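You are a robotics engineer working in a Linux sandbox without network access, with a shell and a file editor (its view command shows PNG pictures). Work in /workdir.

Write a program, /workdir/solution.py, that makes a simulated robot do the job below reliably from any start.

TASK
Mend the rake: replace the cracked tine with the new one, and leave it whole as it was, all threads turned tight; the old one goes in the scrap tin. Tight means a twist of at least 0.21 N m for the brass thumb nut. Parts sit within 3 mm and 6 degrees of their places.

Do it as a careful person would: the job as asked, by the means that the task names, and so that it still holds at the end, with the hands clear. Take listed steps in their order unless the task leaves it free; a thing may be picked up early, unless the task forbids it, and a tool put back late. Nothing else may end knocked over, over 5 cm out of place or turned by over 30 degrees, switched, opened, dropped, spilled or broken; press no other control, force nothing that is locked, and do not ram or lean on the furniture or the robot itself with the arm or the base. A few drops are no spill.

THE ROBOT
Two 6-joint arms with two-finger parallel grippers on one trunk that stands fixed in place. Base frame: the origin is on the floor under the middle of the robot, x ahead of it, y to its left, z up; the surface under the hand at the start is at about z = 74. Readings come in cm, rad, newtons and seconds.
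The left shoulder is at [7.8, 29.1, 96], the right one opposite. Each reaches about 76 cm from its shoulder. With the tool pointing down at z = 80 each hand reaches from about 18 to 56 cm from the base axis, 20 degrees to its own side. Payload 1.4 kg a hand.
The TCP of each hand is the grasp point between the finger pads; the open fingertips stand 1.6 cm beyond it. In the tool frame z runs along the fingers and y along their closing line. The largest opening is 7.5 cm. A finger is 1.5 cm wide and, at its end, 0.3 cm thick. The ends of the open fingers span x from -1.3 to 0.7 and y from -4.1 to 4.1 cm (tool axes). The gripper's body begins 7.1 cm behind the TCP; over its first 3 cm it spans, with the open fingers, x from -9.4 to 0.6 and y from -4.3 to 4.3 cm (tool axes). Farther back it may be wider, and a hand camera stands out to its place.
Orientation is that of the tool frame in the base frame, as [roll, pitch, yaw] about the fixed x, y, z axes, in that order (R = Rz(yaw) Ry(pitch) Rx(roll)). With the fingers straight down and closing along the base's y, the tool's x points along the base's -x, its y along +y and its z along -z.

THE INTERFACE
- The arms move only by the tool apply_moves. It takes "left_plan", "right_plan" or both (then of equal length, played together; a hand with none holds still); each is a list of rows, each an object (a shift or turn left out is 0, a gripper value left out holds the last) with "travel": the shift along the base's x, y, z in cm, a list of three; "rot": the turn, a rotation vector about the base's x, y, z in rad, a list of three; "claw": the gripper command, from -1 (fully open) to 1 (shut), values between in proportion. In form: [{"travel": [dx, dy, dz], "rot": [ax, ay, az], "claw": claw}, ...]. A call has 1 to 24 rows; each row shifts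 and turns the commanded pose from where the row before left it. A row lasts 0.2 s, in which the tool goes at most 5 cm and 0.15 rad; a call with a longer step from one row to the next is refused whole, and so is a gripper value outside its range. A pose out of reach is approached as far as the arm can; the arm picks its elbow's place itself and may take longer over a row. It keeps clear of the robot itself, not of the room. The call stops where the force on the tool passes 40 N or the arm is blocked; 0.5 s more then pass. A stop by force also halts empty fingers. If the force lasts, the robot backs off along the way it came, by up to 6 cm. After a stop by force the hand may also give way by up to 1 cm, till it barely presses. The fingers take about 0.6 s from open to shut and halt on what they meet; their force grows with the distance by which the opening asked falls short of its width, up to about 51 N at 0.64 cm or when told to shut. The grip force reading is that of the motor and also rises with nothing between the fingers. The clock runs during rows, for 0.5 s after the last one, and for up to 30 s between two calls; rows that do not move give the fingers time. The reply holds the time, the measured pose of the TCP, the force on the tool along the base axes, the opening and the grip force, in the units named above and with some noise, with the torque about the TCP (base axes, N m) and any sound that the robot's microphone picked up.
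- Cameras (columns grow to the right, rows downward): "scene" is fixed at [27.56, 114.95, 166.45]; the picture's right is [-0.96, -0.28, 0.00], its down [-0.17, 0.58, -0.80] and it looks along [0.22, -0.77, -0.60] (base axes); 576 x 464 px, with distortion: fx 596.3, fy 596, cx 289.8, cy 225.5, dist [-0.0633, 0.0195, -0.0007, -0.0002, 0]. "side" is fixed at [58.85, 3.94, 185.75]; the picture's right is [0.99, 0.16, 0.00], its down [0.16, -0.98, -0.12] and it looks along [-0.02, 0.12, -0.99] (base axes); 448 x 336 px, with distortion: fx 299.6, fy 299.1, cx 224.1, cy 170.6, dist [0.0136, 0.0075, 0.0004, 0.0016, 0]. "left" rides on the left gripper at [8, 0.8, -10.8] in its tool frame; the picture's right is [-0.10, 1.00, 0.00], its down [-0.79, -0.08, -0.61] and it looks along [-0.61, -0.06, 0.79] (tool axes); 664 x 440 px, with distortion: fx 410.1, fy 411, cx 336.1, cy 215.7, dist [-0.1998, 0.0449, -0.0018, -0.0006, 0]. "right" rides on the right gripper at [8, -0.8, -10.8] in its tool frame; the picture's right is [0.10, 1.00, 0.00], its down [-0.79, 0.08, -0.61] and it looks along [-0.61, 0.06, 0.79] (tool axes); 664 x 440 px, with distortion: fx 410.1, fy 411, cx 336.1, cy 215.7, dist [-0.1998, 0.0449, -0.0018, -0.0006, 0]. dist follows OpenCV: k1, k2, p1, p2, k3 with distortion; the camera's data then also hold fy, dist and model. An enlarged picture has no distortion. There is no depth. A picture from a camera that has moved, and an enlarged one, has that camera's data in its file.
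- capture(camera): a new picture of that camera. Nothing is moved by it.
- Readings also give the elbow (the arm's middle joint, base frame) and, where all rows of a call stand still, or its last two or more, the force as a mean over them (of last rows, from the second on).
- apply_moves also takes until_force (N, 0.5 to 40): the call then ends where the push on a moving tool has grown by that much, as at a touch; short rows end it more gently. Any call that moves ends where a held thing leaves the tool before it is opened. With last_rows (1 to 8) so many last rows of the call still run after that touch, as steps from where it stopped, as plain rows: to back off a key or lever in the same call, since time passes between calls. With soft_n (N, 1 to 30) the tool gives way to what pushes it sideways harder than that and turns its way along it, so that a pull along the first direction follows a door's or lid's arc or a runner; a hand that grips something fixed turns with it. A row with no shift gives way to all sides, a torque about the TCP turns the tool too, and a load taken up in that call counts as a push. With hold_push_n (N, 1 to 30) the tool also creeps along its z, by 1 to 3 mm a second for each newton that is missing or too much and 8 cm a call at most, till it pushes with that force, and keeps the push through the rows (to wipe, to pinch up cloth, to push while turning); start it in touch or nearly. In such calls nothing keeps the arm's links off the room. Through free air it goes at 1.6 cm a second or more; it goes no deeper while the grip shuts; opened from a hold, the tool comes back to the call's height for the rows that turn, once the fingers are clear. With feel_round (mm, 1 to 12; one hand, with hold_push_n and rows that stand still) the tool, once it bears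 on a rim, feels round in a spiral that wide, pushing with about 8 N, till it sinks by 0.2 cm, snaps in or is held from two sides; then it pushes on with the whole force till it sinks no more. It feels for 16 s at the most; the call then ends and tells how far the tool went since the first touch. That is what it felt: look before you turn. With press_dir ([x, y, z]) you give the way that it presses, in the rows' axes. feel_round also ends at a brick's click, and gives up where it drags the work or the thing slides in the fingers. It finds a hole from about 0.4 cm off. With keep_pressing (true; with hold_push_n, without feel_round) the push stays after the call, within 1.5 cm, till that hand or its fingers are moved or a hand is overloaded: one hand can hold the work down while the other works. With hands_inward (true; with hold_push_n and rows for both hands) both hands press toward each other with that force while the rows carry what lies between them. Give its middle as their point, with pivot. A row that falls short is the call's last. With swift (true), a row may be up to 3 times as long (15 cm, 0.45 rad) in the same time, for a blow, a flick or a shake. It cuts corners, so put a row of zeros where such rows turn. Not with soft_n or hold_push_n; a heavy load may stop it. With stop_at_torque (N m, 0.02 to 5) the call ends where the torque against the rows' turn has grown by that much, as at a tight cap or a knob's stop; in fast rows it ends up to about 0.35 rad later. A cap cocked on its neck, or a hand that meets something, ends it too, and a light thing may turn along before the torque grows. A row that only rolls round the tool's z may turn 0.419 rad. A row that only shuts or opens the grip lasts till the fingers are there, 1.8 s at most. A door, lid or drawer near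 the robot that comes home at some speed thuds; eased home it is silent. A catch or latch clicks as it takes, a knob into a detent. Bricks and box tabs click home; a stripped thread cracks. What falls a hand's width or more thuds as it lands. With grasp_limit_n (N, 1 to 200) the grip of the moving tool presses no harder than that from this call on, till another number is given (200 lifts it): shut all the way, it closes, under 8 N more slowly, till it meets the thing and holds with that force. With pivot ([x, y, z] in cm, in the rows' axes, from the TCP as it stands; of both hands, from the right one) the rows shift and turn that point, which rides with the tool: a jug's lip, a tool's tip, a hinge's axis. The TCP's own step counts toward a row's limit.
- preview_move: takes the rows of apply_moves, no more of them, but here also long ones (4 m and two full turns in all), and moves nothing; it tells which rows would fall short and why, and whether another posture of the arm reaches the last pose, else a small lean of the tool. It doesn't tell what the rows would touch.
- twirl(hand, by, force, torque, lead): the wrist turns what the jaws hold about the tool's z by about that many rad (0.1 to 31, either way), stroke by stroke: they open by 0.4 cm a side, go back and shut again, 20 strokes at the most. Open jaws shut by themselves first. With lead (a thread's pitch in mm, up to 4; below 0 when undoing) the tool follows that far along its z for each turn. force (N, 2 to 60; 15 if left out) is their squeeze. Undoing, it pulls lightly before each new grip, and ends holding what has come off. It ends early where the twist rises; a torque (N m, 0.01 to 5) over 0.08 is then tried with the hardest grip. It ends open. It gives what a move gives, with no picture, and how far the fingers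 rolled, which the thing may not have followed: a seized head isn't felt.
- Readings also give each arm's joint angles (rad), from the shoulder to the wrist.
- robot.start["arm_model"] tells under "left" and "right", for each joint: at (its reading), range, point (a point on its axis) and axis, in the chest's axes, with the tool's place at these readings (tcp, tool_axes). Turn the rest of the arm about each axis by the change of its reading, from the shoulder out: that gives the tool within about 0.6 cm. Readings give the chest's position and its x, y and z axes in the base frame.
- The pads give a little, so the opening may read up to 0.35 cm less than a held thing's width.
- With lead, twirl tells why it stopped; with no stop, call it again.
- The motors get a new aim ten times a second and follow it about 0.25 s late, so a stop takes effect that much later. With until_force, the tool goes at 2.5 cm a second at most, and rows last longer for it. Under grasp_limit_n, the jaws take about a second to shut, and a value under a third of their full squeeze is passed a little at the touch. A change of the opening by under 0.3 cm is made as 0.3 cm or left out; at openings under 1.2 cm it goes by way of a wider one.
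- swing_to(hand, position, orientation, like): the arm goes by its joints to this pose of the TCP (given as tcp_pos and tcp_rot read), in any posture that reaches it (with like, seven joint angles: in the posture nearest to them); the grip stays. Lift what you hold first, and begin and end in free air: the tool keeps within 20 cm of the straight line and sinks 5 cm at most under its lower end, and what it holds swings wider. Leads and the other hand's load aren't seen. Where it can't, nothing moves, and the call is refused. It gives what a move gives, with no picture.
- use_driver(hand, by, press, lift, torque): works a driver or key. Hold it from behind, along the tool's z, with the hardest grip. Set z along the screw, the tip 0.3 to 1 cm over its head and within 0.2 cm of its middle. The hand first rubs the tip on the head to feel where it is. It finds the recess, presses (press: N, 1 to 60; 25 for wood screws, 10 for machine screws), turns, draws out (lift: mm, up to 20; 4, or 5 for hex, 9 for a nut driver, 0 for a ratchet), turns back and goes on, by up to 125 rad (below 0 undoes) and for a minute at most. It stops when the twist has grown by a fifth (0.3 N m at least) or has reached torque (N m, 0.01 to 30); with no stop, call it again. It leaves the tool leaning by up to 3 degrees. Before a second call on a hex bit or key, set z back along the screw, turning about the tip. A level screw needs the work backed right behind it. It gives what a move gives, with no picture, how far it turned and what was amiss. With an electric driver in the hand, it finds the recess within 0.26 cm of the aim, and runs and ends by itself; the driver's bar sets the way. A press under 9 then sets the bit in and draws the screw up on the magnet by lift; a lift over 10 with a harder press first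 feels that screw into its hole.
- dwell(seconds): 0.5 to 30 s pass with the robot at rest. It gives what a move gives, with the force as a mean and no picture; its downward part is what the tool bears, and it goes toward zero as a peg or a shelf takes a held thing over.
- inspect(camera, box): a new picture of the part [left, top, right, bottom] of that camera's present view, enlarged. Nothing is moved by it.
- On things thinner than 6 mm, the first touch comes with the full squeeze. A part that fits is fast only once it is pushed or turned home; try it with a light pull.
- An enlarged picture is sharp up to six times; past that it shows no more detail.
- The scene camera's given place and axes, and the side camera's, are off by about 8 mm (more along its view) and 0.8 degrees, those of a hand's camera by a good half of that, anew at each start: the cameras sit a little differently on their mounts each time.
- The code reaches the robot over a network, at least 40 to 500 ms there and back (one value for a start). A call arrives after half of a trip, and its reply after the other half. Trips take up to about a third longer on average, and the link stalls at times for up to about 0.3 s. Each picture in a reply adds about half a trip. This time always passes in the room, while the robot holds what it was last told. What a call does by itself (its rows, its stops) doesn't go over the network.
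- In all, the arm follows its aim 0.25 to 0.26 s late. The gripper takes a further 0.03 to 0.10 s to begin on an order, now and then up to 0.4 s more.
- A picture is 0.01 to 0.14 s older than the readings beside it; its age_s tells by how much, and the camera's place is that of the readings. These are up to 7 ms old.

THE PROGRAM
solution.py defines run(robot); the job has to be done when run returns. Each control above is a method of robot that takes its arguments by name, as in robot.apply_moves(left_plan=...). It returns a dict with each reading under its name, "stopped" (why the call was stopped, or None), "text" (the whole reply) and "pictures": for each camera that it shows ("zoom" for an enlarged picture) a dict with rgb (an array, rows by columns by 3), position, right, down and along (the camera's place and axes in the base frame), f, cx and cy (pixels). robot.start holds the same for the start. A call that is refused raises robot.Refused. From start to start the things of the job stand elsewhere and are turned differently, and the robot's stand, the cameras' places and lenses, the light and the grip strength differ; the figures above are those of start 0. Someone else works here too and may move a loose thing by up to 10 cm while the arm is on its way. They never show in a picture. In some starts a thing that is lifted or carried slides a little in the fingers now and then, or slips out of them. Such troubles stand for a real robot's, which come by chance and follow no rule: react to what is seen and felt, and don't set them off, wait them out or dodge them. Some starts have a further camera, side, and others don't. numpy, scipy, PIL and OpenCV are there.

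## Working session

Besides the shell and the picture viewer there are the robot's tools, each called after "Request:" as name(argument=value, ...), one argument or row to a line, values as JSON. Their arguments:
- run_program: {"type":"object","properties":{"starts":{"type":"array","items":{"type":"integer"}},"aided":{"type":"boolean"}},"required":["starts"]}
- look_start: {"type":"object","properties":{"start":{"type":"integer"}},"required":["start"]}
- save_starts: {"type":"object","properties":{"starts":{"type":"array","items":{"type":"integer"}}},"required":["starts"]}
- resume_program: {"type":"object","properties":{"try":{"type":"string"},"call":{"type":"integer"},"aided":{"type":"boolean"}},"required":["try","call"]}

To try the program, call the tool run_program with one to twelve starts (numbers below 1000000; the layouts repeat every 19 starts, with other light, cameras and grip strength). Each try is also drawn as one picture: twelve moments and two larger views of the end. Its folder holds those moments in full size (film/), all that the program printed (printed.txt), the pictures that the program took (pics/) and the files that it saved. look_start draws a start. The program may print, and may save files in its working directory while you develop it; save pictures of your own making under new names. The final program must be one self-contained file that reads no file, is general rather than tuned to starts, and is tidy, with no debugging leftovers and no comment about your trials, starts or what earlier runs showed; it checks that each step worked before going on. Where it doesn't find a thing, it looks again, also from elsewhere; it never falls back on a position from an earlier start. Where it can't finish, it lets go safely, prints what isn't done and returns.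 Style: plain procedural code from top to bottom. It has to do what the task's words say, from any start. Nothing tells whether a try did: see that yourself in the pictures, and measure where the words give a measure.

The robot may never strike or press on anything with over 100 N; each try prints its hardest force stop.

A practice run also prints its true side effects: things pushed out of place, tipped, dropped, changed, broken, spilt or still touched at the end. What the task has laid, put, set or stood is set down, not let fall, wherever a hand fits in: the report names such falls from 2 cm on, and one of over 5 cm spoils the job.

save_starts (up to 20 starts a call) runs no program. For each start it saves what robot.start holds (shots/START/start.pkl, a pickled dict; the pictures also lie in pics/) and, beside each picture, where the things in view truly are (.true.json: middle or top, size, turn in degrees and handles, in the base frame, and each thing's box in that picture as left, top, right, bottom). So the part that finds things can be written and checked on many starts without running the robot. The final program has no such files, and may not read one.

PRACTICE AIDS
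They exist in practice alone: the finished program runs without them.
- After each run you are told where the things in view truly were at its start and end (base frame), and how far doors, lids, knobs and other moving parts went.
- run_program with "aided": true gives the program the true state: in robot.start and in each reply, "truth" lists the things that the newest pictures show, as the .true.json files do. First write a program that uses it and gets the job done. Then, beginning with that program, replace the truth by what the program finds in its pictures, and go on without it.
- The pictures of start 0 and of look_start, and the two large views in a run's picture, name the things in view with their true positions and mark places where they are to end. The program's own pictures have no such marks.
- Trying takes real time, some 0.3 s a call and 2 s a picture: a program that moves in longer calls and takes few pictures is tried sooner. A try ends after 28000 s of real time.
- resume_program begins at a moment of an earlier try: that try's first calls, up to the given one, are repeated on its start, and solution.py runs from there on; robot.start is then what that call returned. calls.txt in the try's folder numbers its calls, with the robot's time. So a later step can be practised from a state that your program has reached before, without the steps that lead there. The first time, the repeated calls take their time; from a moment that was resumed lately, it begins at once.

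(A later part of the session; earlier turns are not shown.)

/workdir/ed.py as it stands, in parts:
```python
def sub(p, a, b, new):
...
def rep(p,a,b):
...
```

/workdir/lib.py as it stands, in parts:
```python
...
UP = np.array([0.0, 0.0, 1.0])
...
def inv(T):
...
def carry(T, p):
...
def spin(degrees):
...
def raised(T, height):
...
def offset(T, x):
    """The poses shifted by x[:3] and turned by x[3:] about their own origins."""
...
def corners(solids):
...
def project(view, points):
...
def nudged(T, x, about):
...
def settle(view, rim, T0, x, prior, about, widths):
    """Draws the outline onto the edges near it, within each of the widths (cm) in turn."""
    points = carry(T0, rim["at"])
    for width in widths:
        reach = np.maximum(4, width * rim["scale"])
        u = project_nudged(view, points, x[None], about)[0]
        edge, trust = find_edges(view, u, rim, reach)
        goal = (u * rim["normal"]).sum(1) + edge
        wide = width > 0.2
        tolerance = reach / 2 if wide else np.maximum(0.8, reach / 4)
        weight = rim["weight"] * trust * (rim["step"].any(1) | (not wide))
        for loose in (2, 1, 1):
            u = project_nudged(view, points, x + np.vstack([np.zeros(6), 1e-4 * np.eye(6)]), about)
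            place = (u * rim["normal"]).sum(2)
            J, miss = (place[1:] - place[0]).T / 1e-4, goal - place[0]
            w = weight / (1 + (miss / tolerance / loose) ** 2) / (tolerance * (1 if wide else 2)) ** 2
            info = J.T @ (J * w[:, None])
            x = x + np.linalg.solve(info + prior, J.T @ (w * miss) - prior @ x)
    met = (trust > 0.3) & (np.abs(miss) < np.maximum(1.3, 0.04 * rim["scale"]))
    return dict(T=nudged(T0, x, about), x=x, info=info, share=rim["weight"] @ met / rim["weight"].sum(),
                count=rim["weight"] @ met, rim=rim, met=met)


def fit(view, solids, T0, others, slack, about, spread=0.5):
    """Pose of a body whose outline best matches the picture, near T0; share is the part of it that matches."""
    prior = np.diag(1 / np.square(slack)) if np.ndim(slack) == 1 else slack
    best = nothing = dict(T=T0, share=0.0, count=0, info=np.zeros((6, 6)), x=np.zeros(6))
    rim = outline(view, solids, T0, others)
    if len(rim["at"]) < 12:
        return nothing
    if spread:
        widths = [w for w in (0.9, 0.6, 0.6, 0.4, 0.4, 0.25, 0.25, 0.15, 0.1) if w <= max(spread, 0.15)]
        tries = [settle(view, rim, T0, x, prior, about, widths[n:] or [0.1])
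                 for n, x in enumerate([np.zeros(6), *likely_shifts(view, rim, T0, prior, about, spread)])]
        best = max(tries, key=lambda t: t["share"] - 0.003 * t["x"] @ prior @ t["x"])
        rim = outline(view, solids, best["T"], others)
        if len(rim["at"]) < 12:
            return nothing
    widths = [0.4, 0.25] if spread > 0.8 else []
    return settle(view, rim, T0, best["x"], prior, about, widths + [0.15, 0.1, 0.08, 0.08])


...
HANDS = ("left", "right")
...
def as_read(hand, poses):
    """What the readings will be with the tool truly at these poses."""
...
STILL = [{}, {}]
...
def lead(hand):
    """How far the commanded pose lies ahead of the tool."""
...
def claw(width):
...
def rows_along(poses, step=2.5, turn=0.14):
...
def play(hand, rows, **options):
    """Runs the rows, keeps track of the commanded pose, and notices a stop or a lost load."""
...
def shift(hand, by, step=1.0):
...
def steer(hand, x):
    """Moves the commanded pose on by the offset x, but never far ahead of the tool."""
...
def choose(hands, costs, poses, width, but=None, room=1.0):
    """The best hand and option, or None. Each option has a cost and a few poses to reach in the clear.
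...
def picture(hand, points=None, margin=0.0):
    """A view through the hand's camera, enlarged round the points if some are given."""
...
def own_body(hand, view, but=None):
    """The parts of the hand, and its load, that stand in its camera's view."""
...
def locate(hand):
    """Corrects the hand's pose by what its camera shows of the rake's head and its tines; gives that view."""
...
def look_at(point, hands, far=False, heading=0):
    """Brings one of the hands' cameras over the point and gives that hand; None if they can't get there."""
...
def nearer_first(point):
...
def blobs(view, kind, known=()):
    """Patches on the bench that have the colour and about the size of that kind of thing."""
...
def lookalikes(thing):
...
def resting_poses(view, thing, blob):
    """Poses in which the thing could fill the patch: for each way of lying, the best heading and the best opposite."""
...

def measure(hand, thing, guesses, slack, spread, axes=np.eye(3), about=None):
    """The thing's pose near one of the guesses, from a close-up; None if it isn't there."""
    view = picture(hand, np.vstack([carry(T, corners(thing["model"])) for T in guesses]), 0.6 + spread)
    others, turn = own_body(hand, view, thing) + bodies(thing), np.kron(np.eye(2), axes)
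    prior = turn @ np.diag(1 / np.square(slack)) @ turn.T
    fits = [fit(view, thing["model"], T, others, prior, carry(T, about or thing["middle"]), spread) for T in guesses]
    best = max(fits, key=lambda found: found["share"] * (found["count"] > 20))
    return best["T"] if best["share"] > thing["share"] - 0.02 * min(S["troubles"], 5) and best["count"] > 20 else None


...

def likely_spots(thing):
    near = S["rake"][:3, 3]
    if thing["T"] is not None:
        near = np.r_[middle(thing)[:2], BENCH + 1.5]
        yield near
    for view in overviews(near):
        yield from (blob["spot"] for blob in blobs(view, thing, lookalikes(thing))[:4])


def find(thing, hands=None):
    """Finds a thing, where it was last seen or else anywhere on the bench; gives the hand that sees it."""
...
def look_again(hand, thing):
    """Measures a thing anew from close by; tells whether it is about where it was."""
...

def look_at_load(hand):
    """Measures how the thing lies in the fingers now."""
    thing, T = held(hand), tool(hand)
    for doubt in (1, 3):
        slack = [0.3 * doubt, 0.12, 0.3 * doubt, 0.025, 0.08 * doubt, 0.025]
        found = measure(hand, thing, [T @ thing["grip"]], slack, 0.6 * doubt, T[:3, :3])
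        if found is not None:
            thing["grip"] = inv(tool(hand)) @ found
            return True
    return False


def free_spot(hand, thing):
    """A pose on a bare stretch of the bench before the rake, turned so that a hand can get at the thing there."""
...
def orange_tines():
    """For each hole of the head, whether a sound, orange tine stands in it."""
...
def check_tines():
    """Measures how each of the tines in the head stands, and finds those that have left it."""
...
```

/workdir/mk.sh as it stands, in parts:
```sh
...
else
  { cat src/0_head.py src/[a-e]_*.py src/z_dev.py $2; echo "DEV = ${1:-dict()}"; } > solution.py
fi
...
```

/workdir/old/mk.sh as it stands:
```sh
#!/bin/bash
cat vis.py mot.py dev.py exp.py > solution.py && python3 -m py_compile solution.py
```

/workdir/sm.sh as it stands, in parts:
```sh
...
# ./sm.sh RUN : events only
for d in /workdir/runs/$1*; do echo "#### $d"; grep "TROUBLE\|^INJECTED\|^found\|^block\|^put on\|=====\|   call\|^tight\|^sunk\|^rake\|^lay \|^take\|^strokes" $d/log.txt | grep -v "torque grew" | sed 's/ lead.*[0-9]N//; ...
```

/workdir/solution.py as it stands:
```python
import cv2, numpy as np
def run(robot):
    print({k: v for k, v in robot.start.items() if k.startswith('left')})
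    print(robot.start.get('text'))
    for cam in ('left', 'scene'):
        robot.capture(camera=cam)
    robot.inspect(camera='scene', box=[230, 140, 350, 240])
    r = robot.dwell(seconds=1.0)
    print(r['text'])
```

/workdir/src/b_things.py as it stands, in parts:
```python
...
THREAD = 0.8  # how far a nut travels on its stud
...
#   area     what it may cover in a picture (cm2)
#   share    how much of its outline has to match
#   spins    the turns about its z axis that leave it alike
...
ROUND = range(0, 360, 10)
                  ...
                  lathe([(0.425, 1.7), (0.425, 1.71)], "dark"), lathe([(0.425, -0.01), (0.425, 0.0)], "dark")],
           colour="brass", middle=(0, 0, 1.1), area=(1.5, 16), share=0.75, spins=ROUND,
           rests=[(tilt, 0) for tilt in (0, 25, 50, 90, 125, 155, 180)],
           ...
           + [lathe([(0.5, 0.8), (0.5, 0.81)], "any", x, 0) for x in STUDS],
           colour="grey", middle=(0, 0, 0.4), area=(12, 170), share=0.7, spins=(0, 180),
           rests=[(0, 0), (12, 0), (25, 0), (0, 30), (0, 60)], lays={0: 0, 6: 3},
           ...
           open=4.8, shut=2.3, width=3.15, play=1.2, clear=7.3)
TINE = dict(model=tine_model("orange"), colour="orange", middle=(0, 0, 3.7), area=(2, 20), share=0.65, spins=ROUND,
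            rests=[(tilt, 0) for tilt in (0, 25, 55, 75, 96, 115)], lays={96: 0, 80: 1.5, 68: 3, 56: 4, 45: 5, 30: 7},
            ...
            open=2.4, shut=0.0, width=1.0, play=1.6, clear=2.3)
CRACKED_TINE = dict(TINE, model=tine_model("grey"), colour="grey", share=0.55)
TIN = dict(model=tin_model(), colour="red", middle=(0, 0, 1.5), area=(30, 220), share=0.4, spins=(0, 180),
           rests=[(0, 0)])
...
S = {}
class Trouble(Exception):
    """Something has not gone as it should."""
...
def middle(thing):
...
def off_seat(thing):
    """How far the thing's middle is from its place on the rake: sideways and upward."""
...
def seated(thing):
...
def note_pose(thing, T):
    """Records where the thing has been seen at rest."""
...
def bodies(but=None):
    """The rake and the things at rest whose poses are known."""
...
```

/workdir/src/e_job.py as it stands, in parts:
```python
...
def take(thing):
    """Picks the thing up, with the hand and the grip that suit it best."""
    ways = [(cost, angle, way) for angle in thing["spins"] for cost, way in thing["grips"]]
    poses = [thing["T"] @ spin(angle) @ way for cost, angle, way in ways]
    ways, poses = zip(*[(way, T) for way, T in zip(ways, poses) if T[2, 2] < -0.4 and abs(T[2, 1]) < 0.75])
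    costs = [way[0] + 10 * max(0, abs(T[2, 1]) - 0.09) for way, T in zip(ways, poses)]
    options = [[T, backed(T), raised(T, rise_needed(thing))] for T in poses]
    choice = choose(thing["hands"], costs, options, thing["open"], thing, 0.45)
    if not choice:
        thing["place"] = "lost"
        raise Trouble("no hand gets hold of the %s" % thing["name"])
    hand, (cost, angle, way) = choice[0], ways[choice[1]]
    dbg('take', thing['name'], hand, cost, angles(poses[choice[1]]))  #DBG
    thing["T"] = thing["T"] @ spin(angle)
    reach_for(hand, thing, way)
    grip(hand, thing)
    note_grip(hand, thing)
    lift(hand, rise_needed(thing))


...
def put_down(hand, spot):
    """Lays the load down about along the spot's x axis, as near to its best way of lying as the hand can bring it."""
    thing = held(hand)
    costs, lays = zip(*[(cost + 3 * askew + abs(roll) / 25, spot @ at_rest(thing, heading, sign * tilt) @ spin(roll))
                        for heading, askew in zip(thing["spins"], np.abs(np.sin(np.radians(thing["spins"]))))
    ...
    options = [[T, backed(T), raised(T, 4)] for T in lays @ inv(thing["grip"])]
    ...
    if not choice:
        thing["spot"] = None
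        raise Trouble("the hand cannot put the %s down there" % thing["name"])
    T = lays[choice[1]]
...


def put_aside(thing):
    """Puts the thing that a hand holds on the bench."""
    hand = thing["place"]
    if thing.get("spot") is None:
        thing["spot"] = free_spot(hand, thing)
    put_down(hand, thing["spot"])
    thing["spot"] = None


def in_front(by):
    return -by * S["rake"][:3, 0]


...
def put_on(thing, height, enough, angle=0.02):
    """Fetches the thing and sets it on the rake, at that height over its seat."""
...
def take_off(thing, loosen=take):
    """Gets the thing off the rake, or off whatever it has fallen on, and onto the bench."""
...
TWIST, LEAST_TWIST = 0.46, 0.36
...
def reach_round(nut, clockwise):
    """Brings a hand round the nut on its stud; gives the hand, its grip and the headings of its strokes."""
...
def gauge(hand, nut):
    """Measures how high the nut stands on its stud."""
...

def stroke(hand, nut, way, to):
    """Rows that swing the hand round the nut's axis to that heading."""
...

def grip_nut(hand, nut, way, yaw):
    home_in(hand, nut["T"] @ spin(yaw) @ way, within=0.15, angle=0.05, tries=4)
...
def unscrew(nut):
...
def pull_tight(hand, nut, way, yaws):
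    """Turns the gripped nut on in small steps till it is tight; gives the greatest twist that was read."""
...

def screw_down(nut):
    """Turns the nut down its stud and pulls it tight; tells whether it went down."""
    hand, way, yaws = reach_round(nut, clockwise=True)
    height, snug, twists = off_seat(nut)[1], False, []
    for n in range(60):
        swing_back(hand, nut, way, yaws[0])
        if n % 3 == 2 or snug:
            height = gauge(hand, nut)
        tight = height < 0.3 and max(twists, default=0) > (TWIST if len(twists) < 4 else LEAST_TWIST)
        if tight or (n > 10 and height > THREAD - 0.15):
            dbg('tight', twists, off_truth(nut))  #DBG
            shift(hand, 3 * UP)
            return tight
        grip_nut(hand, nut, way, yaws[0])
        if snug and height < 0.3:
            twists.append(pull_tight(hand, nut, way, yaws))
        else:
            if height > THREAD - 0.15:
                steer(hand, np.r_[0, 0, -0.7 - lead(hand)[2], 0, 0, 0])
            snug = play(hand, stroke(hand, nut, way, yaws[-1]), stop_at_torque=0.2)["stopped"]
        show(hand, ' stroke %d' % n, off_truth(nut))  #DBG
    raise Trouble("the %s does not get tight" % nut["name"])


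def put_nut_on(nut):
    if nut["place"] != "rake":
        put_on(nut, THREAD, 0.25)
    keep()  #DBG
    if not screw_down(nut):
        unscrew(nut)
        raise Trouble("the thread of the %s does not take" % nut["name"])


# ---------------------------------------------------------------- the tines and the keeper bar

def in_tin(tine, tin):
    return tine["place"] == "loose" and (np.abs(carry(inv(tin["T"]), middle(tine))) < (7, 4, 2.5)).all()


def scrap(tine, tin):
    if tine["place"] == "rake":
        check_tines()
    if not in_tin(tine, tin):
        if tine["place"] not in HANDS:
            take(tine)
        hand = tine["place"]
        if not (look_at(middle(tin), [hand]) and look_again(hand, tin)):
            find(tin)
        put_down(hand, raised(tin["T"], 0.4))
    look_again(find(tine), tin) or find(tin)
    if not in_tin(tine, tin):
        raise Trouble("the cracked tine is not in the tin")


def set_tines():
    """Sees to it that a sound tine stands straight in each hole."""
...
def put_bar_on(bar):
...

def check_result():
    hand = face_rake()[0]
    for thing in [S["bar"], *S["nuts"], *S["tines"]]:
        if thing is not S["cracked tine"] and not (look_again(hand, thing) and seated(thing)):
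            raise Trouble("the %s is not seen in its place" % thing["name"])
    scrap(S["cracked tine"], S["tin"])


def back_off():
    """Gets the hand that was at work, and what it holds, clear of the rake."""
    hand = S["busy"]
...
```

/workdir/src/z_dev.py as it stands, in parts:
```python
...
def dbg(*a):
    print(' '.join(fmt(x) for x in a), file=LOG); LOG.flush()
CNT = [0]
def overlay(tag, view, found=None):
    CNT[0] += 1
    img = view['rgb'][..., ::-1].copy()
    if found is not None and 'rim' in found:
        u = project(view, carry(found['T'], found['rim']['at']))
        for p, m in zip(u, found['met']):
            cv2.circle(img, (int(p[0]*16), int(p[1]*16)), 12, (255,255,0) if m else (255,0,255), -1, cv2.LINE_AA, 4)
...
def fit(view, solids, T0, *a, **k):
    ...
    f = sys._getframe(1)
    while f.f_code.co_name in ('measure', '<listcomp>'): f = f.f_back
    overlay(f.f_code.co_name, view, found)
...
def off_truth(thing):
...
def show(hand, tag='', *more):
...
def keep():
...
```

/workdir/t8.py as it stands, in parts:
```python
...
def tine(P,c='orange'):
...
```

```bash
cd /workdir && for s in 16 7 13 1 6 10 14 15 17; do echo "## $s"; grep "TROUBLE\|   call\|^tight\|^sunk\|^take\|^found" runs/028_start$s/log.txt | grep -v "torque grew\|found new tine\|found scrap\|found cracked" | sed 's/ lead.*[0-9]N//; s/{true.*//; s/; the commanded.*//; s/^take .* 0.00 .*//' | grep . | cut -c1-130; done
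```

```text
## 16
   call 232 apply_moves stopped in row 6 (left hand): the held thing left the tool
TROUBLE stopped in row 6 (left hand): the held thing left the tool
TROUBLE the left nut is not where it was
found left nut loose 
sunk c407 t833 [48.87 2.85 80.55] (0 0) -0.08 [-0.15 -0.04 0.08] 
sunk c468 t919 [49.48 6.40 79.29] (0 0) 0.01 [-0.05 0.03 -0.01] 
sunk c507 t984 [48.73 15.65 81.19] (0 0) -0.06 [0.01 -0.00 0.06] 
tight (0.49) 
sunk c663 t1309 [48.83 -4.33 81.04] (0 0) -0.13 [0.03 -0.05 0.13] 
tight (0.50) 
## 7
sunk c394 t754 [49.09 2.80 80.93] (0 0) 0.00 [-0.17 0.01 -0.00] 
sunk c466 t843 [49.72 6.25 79.41] (0 0) 0.10 [-0.15 0.06 -0.10] 
sunk c508 t905 [49.16 15.47 81.66] (0 0) 0.54 [-0.11 0.06 -0.54] 
sunk c524 t923 [48.98 15.48 81.11] (-0.15 0) -0.02 [0.07 0.09 0.02] 
tight (0.52) 
sunk c682 t1226 [48.82 -4.42 81.14] (0 0) -0.09 [-0.00 -0.01 0.09] 
tight (0.57) 
## 13
sunk c408 t787 [49.29 2.67 80.92] (0 0) -0.05 [-0.12 0.04 0.05] 
sunk c482 t887 [49.66 6.22 79.69] (0 0) -0.09 [-0.07 0.01 0.09] 
sunk c519 t948 [48.93 15.62 81.30] (0 0) -0.03 [0.03 -0.03 0.03] 
tight (0.62) 
sunk c688 t1291 [49.18 -4.46 81.25] (0 0) -0.10 [-0.03 -0.02 0.10] 
tight (0.50) 
## 1
sunk c373 t711 [48.96 2.20 80.66] (0 0) -0.07 [-0.16 -0.06 0.07] 
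sunk c464 t824 [49.62 5.65 79.17] (0 0) -0.01 [-0.07 0.01 0.01] 
sunk c497 t876 [48.81 14.88 81.19] (0 0) -0.04 [0.07 0.05 0.04] 
tight (0.52) 
sunk c655 t1191 [48.79 -5.07 81.20] (0 0) -0.01 [0.01 -0.01 0.01] 
tight (0.50) 
## 6
sunk c369 t734 [49.08 1.97 80.65] (0 0) -0.07 [-0.08 -0.07 0.07] 
sunk c430 t814 [49.64 5.53 81.28] (0 0) 1.98 [-0.17 0.11 -1.98] 
sunk c449 t837 [49.50 5.57 79.15] (-0.15 0) -0.06 [-0.01 -0.09 0.06] 
sunk c489 t899 [48.49 14.69 81.06] (0 0) -0.10 [0.09 0.02 0.10] 
tight (0.50) 
sunk c664 t1250 [48.99 -5.24 81.03] (0 0) -0.10 [0.02 -0.02 0.10] 
tight (0.46 0.47) 
## 10
   call 264 apply_moves stopped in row 4 (left hand): the held thing left the tool
TROUBLE the left nut slipped out of the fingers
found left nut loose 
sunk c394 t839 [49.01 2.13 80.70] (0 0) -0.06 [-0.12 -0.09 0.06] 
   call 420 apply_moves stopped in row 4 (left hand): the held thing left the tool
TROUBLE the keeper bar slipped out of the fingers
found keeper bar loose 
sunk c513 t1026 [49.68 5.47 79.32] (0 0) 0.08 [-0.01 -0.01 -0.08] 
sunk c545 t1080 [49.33 14.86 81.50] (0 0) -0.00 [0.06 0.00 0.00] 
tight (0.47) 
   call 679 apply_moves stopped in row 4 (right hand): the held thing left the tool
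TROUBLE the right nut slipped out of the fingers
found right nut loose 
sunk c725 t1479 [48.61 -5.11 81.31] (0 0) -0.10 [0.02 -0.01 0.10] 
tight (0.69) 
TROUBLE the new tine is not seen in its place
TROUBLE the new tine is not seen in its place
TROUBLE the new tine is not seen in its place
TROUBLE the cracked tine is not in the tin
TROUBLE the new tine is not seen in its place
TROUBLE the new tine is not seen in its place
take cracked tine right 6.60 ([53.65 -19.92 76.40] yaw 73.78 lean 9.40)
TROUBLE the cracked tine is not where it was
TROUBLE the right nut is not seen in its place
## 14
sunk c384 t869 [49.54 2.45 80.74] (0 0) -0.01 [-0.17 -0.04 0.01] 
sunk c468 t1005 [49.84 5.70 79.27] (0 0) -0.04 [0.00 0.12 0.04] 
sunk c503 t1073 [49.18 15.27 81.33] (0 0) -0.02 [0.02 -0.01 0.02] 
tight (0.47) 
sunk c674 t1464 [49.40 -4.69 81.11] (0 0) -0.06 [-0.01 -0.07 0.06] 
tight (0.48) 
## 15
sunk c380 t750 [49.05 2.87 80.65] (0 0) -0.07 [-0.08 -0.13 0.07] 
sunk c446 t837 [49.61 6.20 79.38] (0 0) 0.07 [-0.03 0.05 -0.07] 
sunk c488 t902 [48.87 15.59 81.14] (0 0) -0.04 [0.01 0.01 0.04] 
tight (0.49) 
sunk c650 t1227 [48.79 -4.40 81.08] (0 0) -0.08 [0.03 -0.06 0.08] 
tight (0.60) 
## 17
   call 121 apply_moves stopped in row 5 (right hand): the held thing left the tool
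TROUBLE the right nut slipped out of the fingers
found right nut loose 
sunk c364 t720 [49.51 2.52 80.80] (0 0) -0.02 [-0.13 -0.09 0.02] 
sunk c444 t820 [49.83 5.94 79.34] (0 0) 0.10 [-0.07 0.09 -0.10] 
sunk c481 t877 [49.36 15.16 81.73] (0 0) 0.51 [-0.16 0.05 -0.51] 
sunk c502 t901 [49.12 15.15 81.20] (-0.15 0) -0.03 [0.05 0.08 0.03] 
tight (0.55) 
sunk c675 t1236 [49.28 -4.73 81.18] (0 0) -0.10 [-0.01 -0.03 0.10] 
tight (0.47) 
TROUBLE the cracked tine is not in the tin
TROUBLE the new tine is not seen in its place
TROUBLE the new tine is not seen in its place
TROUBLE the new tine is not seen in its place
take cracked tine right 3.60 ([54.43 -21.38 76.66] yaw -106.29 lean 7.49)
TROUBLE the cracked tine is not where it was
TROUBLE the cracked tine is not in the tin
TROUBLE the right nut is not seen in its place
TROUBLE the new tine is not seen in its place
```

```bash
cd /workdir && cp -r src old/src_028 && python3 - <<'E'
from ed import *
# merit of a fit
rep('a_vis.py','''    return dict(T=nudged(T0, x, about), x=x, info=info, share=rim["weight"] @ met / rim["weight"].sum(),
                count=rim["weight"] @ met, rim=rim, met=met)''','''    count, total = rim["weight"] @ met, rim["weight"].sum()
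    return dict(T=nudged(T0, x, about), x=x, info=info, count=count, share=count / total, merit=count / (total + 10),
                rim=rim, met=met,  #DBG
                )''')
rep('a_vis.py','''merit=count / (total + 10),
                rim=rim, met=met,  #DBG
                )''','''merit=count / (total + 10))''')
rep('a_vis.py','''    count, total = rim["weight"] @ met''','''    LAST[:] = rim, met  #DBG
    count, total = rim["weight"] @ met''')
rep('a_vis.py','''    """Pose of a body whose outline best matches the picture, near T0; share is the part of it that matches."""''',
'''    """Pose of a body whose outline best matches the picture, near T0.

    share is the part of the outline in view that matches; merit is the same, less where little of it is in view.
    """''')
rep('a_vis.py','dict(T=T0, share=0.0, count=0, info','dict(T=T0, count=0, share=0.0, merit=0.0, info')
rep('z_dev.py','''    if found is not None and 'rim' in found:
        u = project(view, carry(found['T'], found['rim']['at']))
        for p, m in zip(u, found['met']):''','''    if found is not None and found['count']:
        u = project(view, carry(found['T'], LAST[0]['at']))
        for p, m in zip(u, LAST[1]):''')
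rep('z_dev.py','CNT = [0]\n','CNT = [0]\nLAST = []\n')
rep('b_things.py','#   share    how much of its outline has to match','#   merit    how well its outline has to match')
rep('b_things.py','share=0.75','merit=0.7')
rep('b_things.py','share=0.7,','merit=0.62,')
rep('b_things.py','share=0.65','merit=0.62')
rep('b_things.py',', colour="grey", share=0.55)',', colour="grey", merit=0.6)')
rep('b_things.py','share=0.4','merit=0.37')
sub('d_look.py','def measure(','def likely_spots','''def match(hand, thing, guesses, slack, spread, axes=np.eye(3), about=None):
    """The best fit of the thing to a close-up, near one of the guesses."""
    view = picture(hand, np.vstack([carry(T, corners(thing["model"])) for T in guesses]), 0.6 + spread)
    others, turn = own_body(hand, view, thing) + bodies(thing), np.kron(np.eye(2), axes)
    prior = turn @ np.diag(1 / np.square(slack)) @ turn.T
    fits = [fit(view, thing["model"], T, others, prior, carry(T, about or thing["middle"]), spread) for T in guesses]
    return max(fits, key=lambda found: found["merit"])


def believable(thing, found):
    return found["merit"] > thing["merit"] - 0.015 * S["troubles"]


def measure(hand, thing, *arguments, **options):
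    """The thing's pose as match gives it; None if it isn't there."""
    found = match(hand, thing, *arguments, **options)
    return found["T"] if believable(thing, found) else None


def recognise(hand, thing):
    """Looks for the thing on its seat, if it was last near it, and among the patches of its colour."""
    view, best = locate(hand), dict(merit=0.0)
    if thing["seat"] is not None and thing["T"] is not None and off_seat(thing)[0] < 4:
        perches = [raised(thing["seat"], height) for height in np.arange(0, thing["clear"] - 0.8, 0.7)]
        best = match(hand, thing, perches, [0.2, 0.2, 0.4, 0.08, 0.08, 0.03], 0.7)
    for blob in blobs(view, thing, lookalikes(thing) + own_body(hand, view))[:4]:
        guesses = resting_poses(view, thing, blob) if best["merit"] < thing["merit"] + 0.15 else []
        if guesses:
            slack = [1.5, 1.5, 1.0] + [0.15 if len(guesses) > 1 else 0.04] * 2 + [0.15]
            best = max(best, match(hand, thing, guesses, slack, 1.0), key=lambda found: found["merit"])
    if believable(thing, best):
        note_pose(thing, best["T"])
    return believable(thing, best)


''')
rep('z_dev.py',"('measure', '<listcomp>')","('measure', 'match', '<listcomp>')")
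rep('d_look.py','''def look_at_load(hand):''','''def visit(thing, hands):
    """Looks whether the thing still lies where it was, and finds it if it doesn't."""
    hand = look_at(middle(thing), hands)
    if not (hand and look_again(hand, thing)):
        find(thing)


def look_at_load(hand):''')
# take plans ahead
rep('e_job.py','''    """Picks the thing up, with the hand and the grip that suit it best."""''','''    """Picks the thing up with the hand and the grip that suit it best, if possible one that also suits its seat."""''')
rep('e_job.py','''    choice = choose(thing["hands"], costs, options, thing["open"], thing, 0.45)
    if not choice:
''','''    at_seat = [[raised(thing["seat"] @ way[2], height) for height in (0.4, thing["clear"])] for way in ways]
    choice = (choose(thing["hands"], costs, np.hstack([options, at_seat]), thing["open"], thing, 0.45)
              or choose(thing["hands"], costs, options, thing["open"], thing, 0.45))
    if not choice:
''')
rep('e_job.py','''        thing["spot"] = None
        raise Trouble("the hand cannot''','''        raise Trouble("the hand cannot''')
sub('e_job.py','def put_aside(','def in_front','''def put_aside(thing):
    """Puts the thing that a hand holds on the bench; the bar hides the bench from the hand, so it keeps its spot."""
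    hand = thing["place"]
    if thing["spins"] is ROUND and (S["troubles"] or "spot" not in thing):
        thing["spot"] = free_spot(hand, thing)
    put_down(hand, thing["spot"])


''')
sub('e_job.py','def stroke(','def grip_nut','''def arc(hand, nut, way, to):
    """Poses, as they will be read, that lead round the nut's axis from the commanded heading to that one."""
    turn = inv(nut["T"]) @ offset(S["aim"][hand], S["error"][hand]) @ inv(way)
    now = np.degrees(np.arctan2(turn[1, 0], turn[0, 0]))
    yaws = np.linspace(now, to, int(abs(to - now) / 7.5) + 2)
    return as_read(hand, [nut["T"] @ spin(yaw) @ way for yaw in yaws])


def stroke(hand, nut, way, yaw):
    return rows_along(arc(hand, nut, way, yaw))


def swing_back(hand, nut, way, yaw):
    """Opens the fingers and turns them back to that heading, raised so that their tips clear the keeper bar."""
    poses = arc(hand, nut, way, yaw)
    play(hand, rows_along([S["aim"][hand], poses[0]]) + [claw(nut["open"])]
         + rows_along([poses[0], *raised(poses, 0.55), raised(poses[-1], 0.15)]) + STILL)


''')
sub('e_job.py','def screw_down(','# ---------------------------------------------------------------- the tines','''def screw_down(nut):
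    """Turns the nut down its stud and pulls it tight; tells whether it went down."""
    hand, way, yaws = reach_round(nut, clockwise=True)
    heights, snug, twists = [], False, []
    for n in range(60):
        swing_back(hand, nut, way, yaws[0])
        heights.append(gauge(hand, nut) if n % 3 == 2 or snug else off_seat(nut)[1])
        down = heights[-1] < 0.3
        tight = down and max(twists, default=0) > (TWIST if len(twists) < 4 else LEAST_TWIST)
        if tight or (not down and n >= 12 and heights[-12] - heights[-1] < 0.1):
            dbg('tight', twists, heights[-1], off_truth(nut))  #DBG
            shift(hand, 3 * UP)
            return tight
        grip_nut(hand, nut, way, yaws[0])
        if snug and down:
            twists.append(pull_tight(hand, nut, way, yaws))
        else:
            if heights[-1] > THREAD - 0.1:
                steer(hand, np.r_[0, 0, -0.7 - lead(hand)[2], 0, 0, 0])
            snug = play(hand, stroke(hand, nut, way, yaws[-1]), stop_at_torque=0.2)["stopped"]
        show(hand, ' stroke %d' % n, off_truth(nut))  #DBG
    raise Trouble("the %s does not get tight" % nut["name"])


def put_nut_on(nut):
    if S["troubles"] and not any(seated(other) for other in S["nuts"]):
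        visit(S["bar"], HANDS)
        if not seated(S["bar"]):
            take_off(nut, unscrew)
        put_bar_on(S["bar"])
    if nut["place"] != "rake":
        put_on(nut, THREAD, 0.25)
    keep()  #DBG
    if not screw_down(nut):
        unscrew(nut)
        raise Trouble("the %s does not go down its stud" % nut["name"])


''')
sub('e_job.py','def scrap(','def set_tines','''def scrap(tine, tin):
    if tine["place"] == "rake":
        check_tines()
    if not in_tin(tine, tin):
        if tine["place"] not in HANDS:
            take(tine)
        hand = tine["place"]
        visit(tin, [hand])
        put_down(hand, raised(tin["T"], 0.4))
    for thing in (tine, tin):
        visit(thing, nearer_first(middle(thing)))
    if not in_tin(tine, tin):
        raise Trouble("the cracked tine is not in the tin")


''')
sub('e_job.py','def check_result(','def back_off','''def check_result():
    if not orange_tines().all():
        raise Trouble("not every hole has its tine")
    for thing in [S["bar"], *S["nuts"]]:
        if not (look_again(S["busy"], thing) and seated(thing)):
            raise Trouble("the %s is not seen in its place" % thing["name"])
    scrap(S["cracked tine"], S["tin"])


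''')
E
./mk.sh final && cp solution.py lib.py && time python3 t_plan.py 9 11 16 7; awk 'length>120' solution.py; grep -c "torque grew" runs/028*/log.txt; grep -h "^ stroke" runs/028_start{1,6,7,13,14,15,16,17}/log.txt | awk '{for(i=1;i<=NF;i++) if($i=="Tz") print $(i+1)}' | sort -n | awk '{a[NR]=$1} END{print a[1],a[int(NR*.05)],a[int(NR*.25)],a[int(NR*.5)],a[int(NR*.75)],a[int(NR*.95)],a[NR]}'
```

```text
1621 solution.py
9 [ 58.5 -31.   75.5] [ 41.  -26.2  78.5]
     right 20 -7 112
     left 20 -105 14
    bar left [50 0 82] yaw -90 lean 36 elbow 1.18 margin 0.50
    cracked right [46 -8 84] yaw -0 lean 45 elbow 2.00 margin 1.05
    look tin right [54 -31 88] yaw -0 lean 10 elbow 0.90 margin 0.22
    tin right [58 -30 81] yaw 84 lean 26 elbow 0.90 margin 0.22
    look tin far right [49 -31 95] yaw -0 lean 10 elbow 1.07 margin 0.28
    new right [38 -26 83] yaw -0 lean 45 elbow 2.70 margin 0.36
11 [ 58.5 -16.   75.5] [ 39.7 -11.4  78.5]
     right 20 -21 91
     left 20 -105 7
    bar left [50 13 83] yaw -90 lean 28 elbow 1.36 margin 0.68
    cracked right [46 7 84] yaw -0 lean 45 elbow 1.37 margin 0.69
    look tin right [52 -16 87] yaw -0 lean 20 elbow 1.30 margin 0.62
    tin right [58 -17 81] yaw -84 lean 26 elbow 1.10 margin 0.42
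    look tin far right [45 -16 93] yaw -0 lean 20 elbow 1.49 margin 0.64
    new right [36 -11 83] yaw -0 lean 45 elbow 2.45 margin 0.61
16 [59.3 -9.5 75.5] [ 42.4 -16.8  78.5]
     right 20 -14 105
     left 20 -112 7
    bar left [50 8 83] yaw -90 lean 28 elbow 1.26 margin 0.58
    cracked right [46 2 84] yaw -0 lean 45 elbow 1.63 margin 0.95
    look tin right [53 -10 87] yaw -0 lean 20 elbow 1.03 margin 0.35
    tin right [59 -10 81] yaw -90 lean 26 elbow 1.13 margin 0.30
    look tin far right [46 -10 93] yaw -0 lean 20 elbow 1.27 margin 0.55
    new right [39 -17 83] yaw -0 lean 45 elbow 2.51 margin 0.55
7 [39.2  1.3 75.5] [ 58.3 -17.   78.5]
     right 20 -14 105
     left 20 -112 7
    bar left [50 8 83] yaw -90 lean 28 elbow 1.26 margin 0.58
    cracked right [46 2 84] yaw -0 lean 45 elbow 1.63 margin 0.95
    look tin right [35 1 88] yaw -0 lean 10 elbow 1.37 margin 0.52
    tin right [39 0 81] yaw -72 lean 26 elbow 1.91 margin 0.26
    look tin far left [29 1 95] yaw -0 lean 10 elbow 1.46 margin 0.35
    new right [55 -17 83] yaw -0 lean 45 elbow 1.85 margin 1.17
runs/028_start1/log.txt:2
runs/028_start10/log.txt:2
runs/028_start11/log.txt:103
runs/028_start12/log.txt:0
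runs/028_start13/log.txt:2
runs/028_start14/log.txt:2
runs/028_start15/log.txt:2
runs/028_start16/log.txt:2
runs/028_start17/log.txt:2
runs/028_start2/log.txt:2
runs/028_start6/log.txt:2
runs/028_start7/log.txt:2
-0.17 -0.13 -0.09 -0.02 0.08 0.13 0.62
real	0m13.174s
user	0m13.143s
sys	0m0.172s
```

```bash
cd /workdir && ls && wc -l src/* solution.py && cat mk.sh && cat sm.sh
```

```text
__pycache__
bundle.py
dbg.py
dev.py
ed.py
exp.py
geo1.py
geo2.py
geo3.py
gp.py
gp2.py
gpdata.pkl
handP.pkl
kerr.pkl
kfit.py
kin.py
lg.sh
lib.py
lib0.py
mk.sh
mont.py
mot.py
old
pics
runs
shots
sm.sh
solution.py
src
start0
t1.py
t2.py
t3.py
t4.py
t5.py
t6.py
t7.py
t8.py
t9.py
t_el.py
t_plan.py
t_stats.py
v
vis.py
    14 src/0_head.py
   319 src/a_vis.py
   153 src/b_things.py
   301 src/c_arm.py
   368 src/d_look.py
   494 src/e_job.py
   123 src/z_dev.py
  1621 solution.py
  3393 total
#!/bin/bash
# ./mk.sh final | ./mk.sh "dict(resume=('015_start0',123), until=4, shots=1)" [extra.py]
cd /workdir
if [ "$1" = final ]; then
  cat src/0_head.py src/[a-e]_*.py | grep -v '#DBG' > solution.py
else
  { cat src/0_head.py src/[a-e]_*.py src/z_dev.py $2; echo "DEV = ${1:-dict()}"; } > solution.py
fi
python3 -m py_compile solution.py && wc -l solution.py
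#!/bin/bash
# ./sm.sh RUN : events only
for d in /workdir/runs/$1*; do echo "#### $d"; grep "TROUBLE\|^INJECTED\|^found\|^block\|^put on\|=====\|   call\|^tight\|^sunk\|^rake\|^lay \|^take\|^strokes" $d/log.txt | grep -v "torque grew" | sed 's/ lead.*[0-9]N//; s/{true.*//; s/; the commanded.*//' | uniq | cut -c1-${W:-150}; done
```

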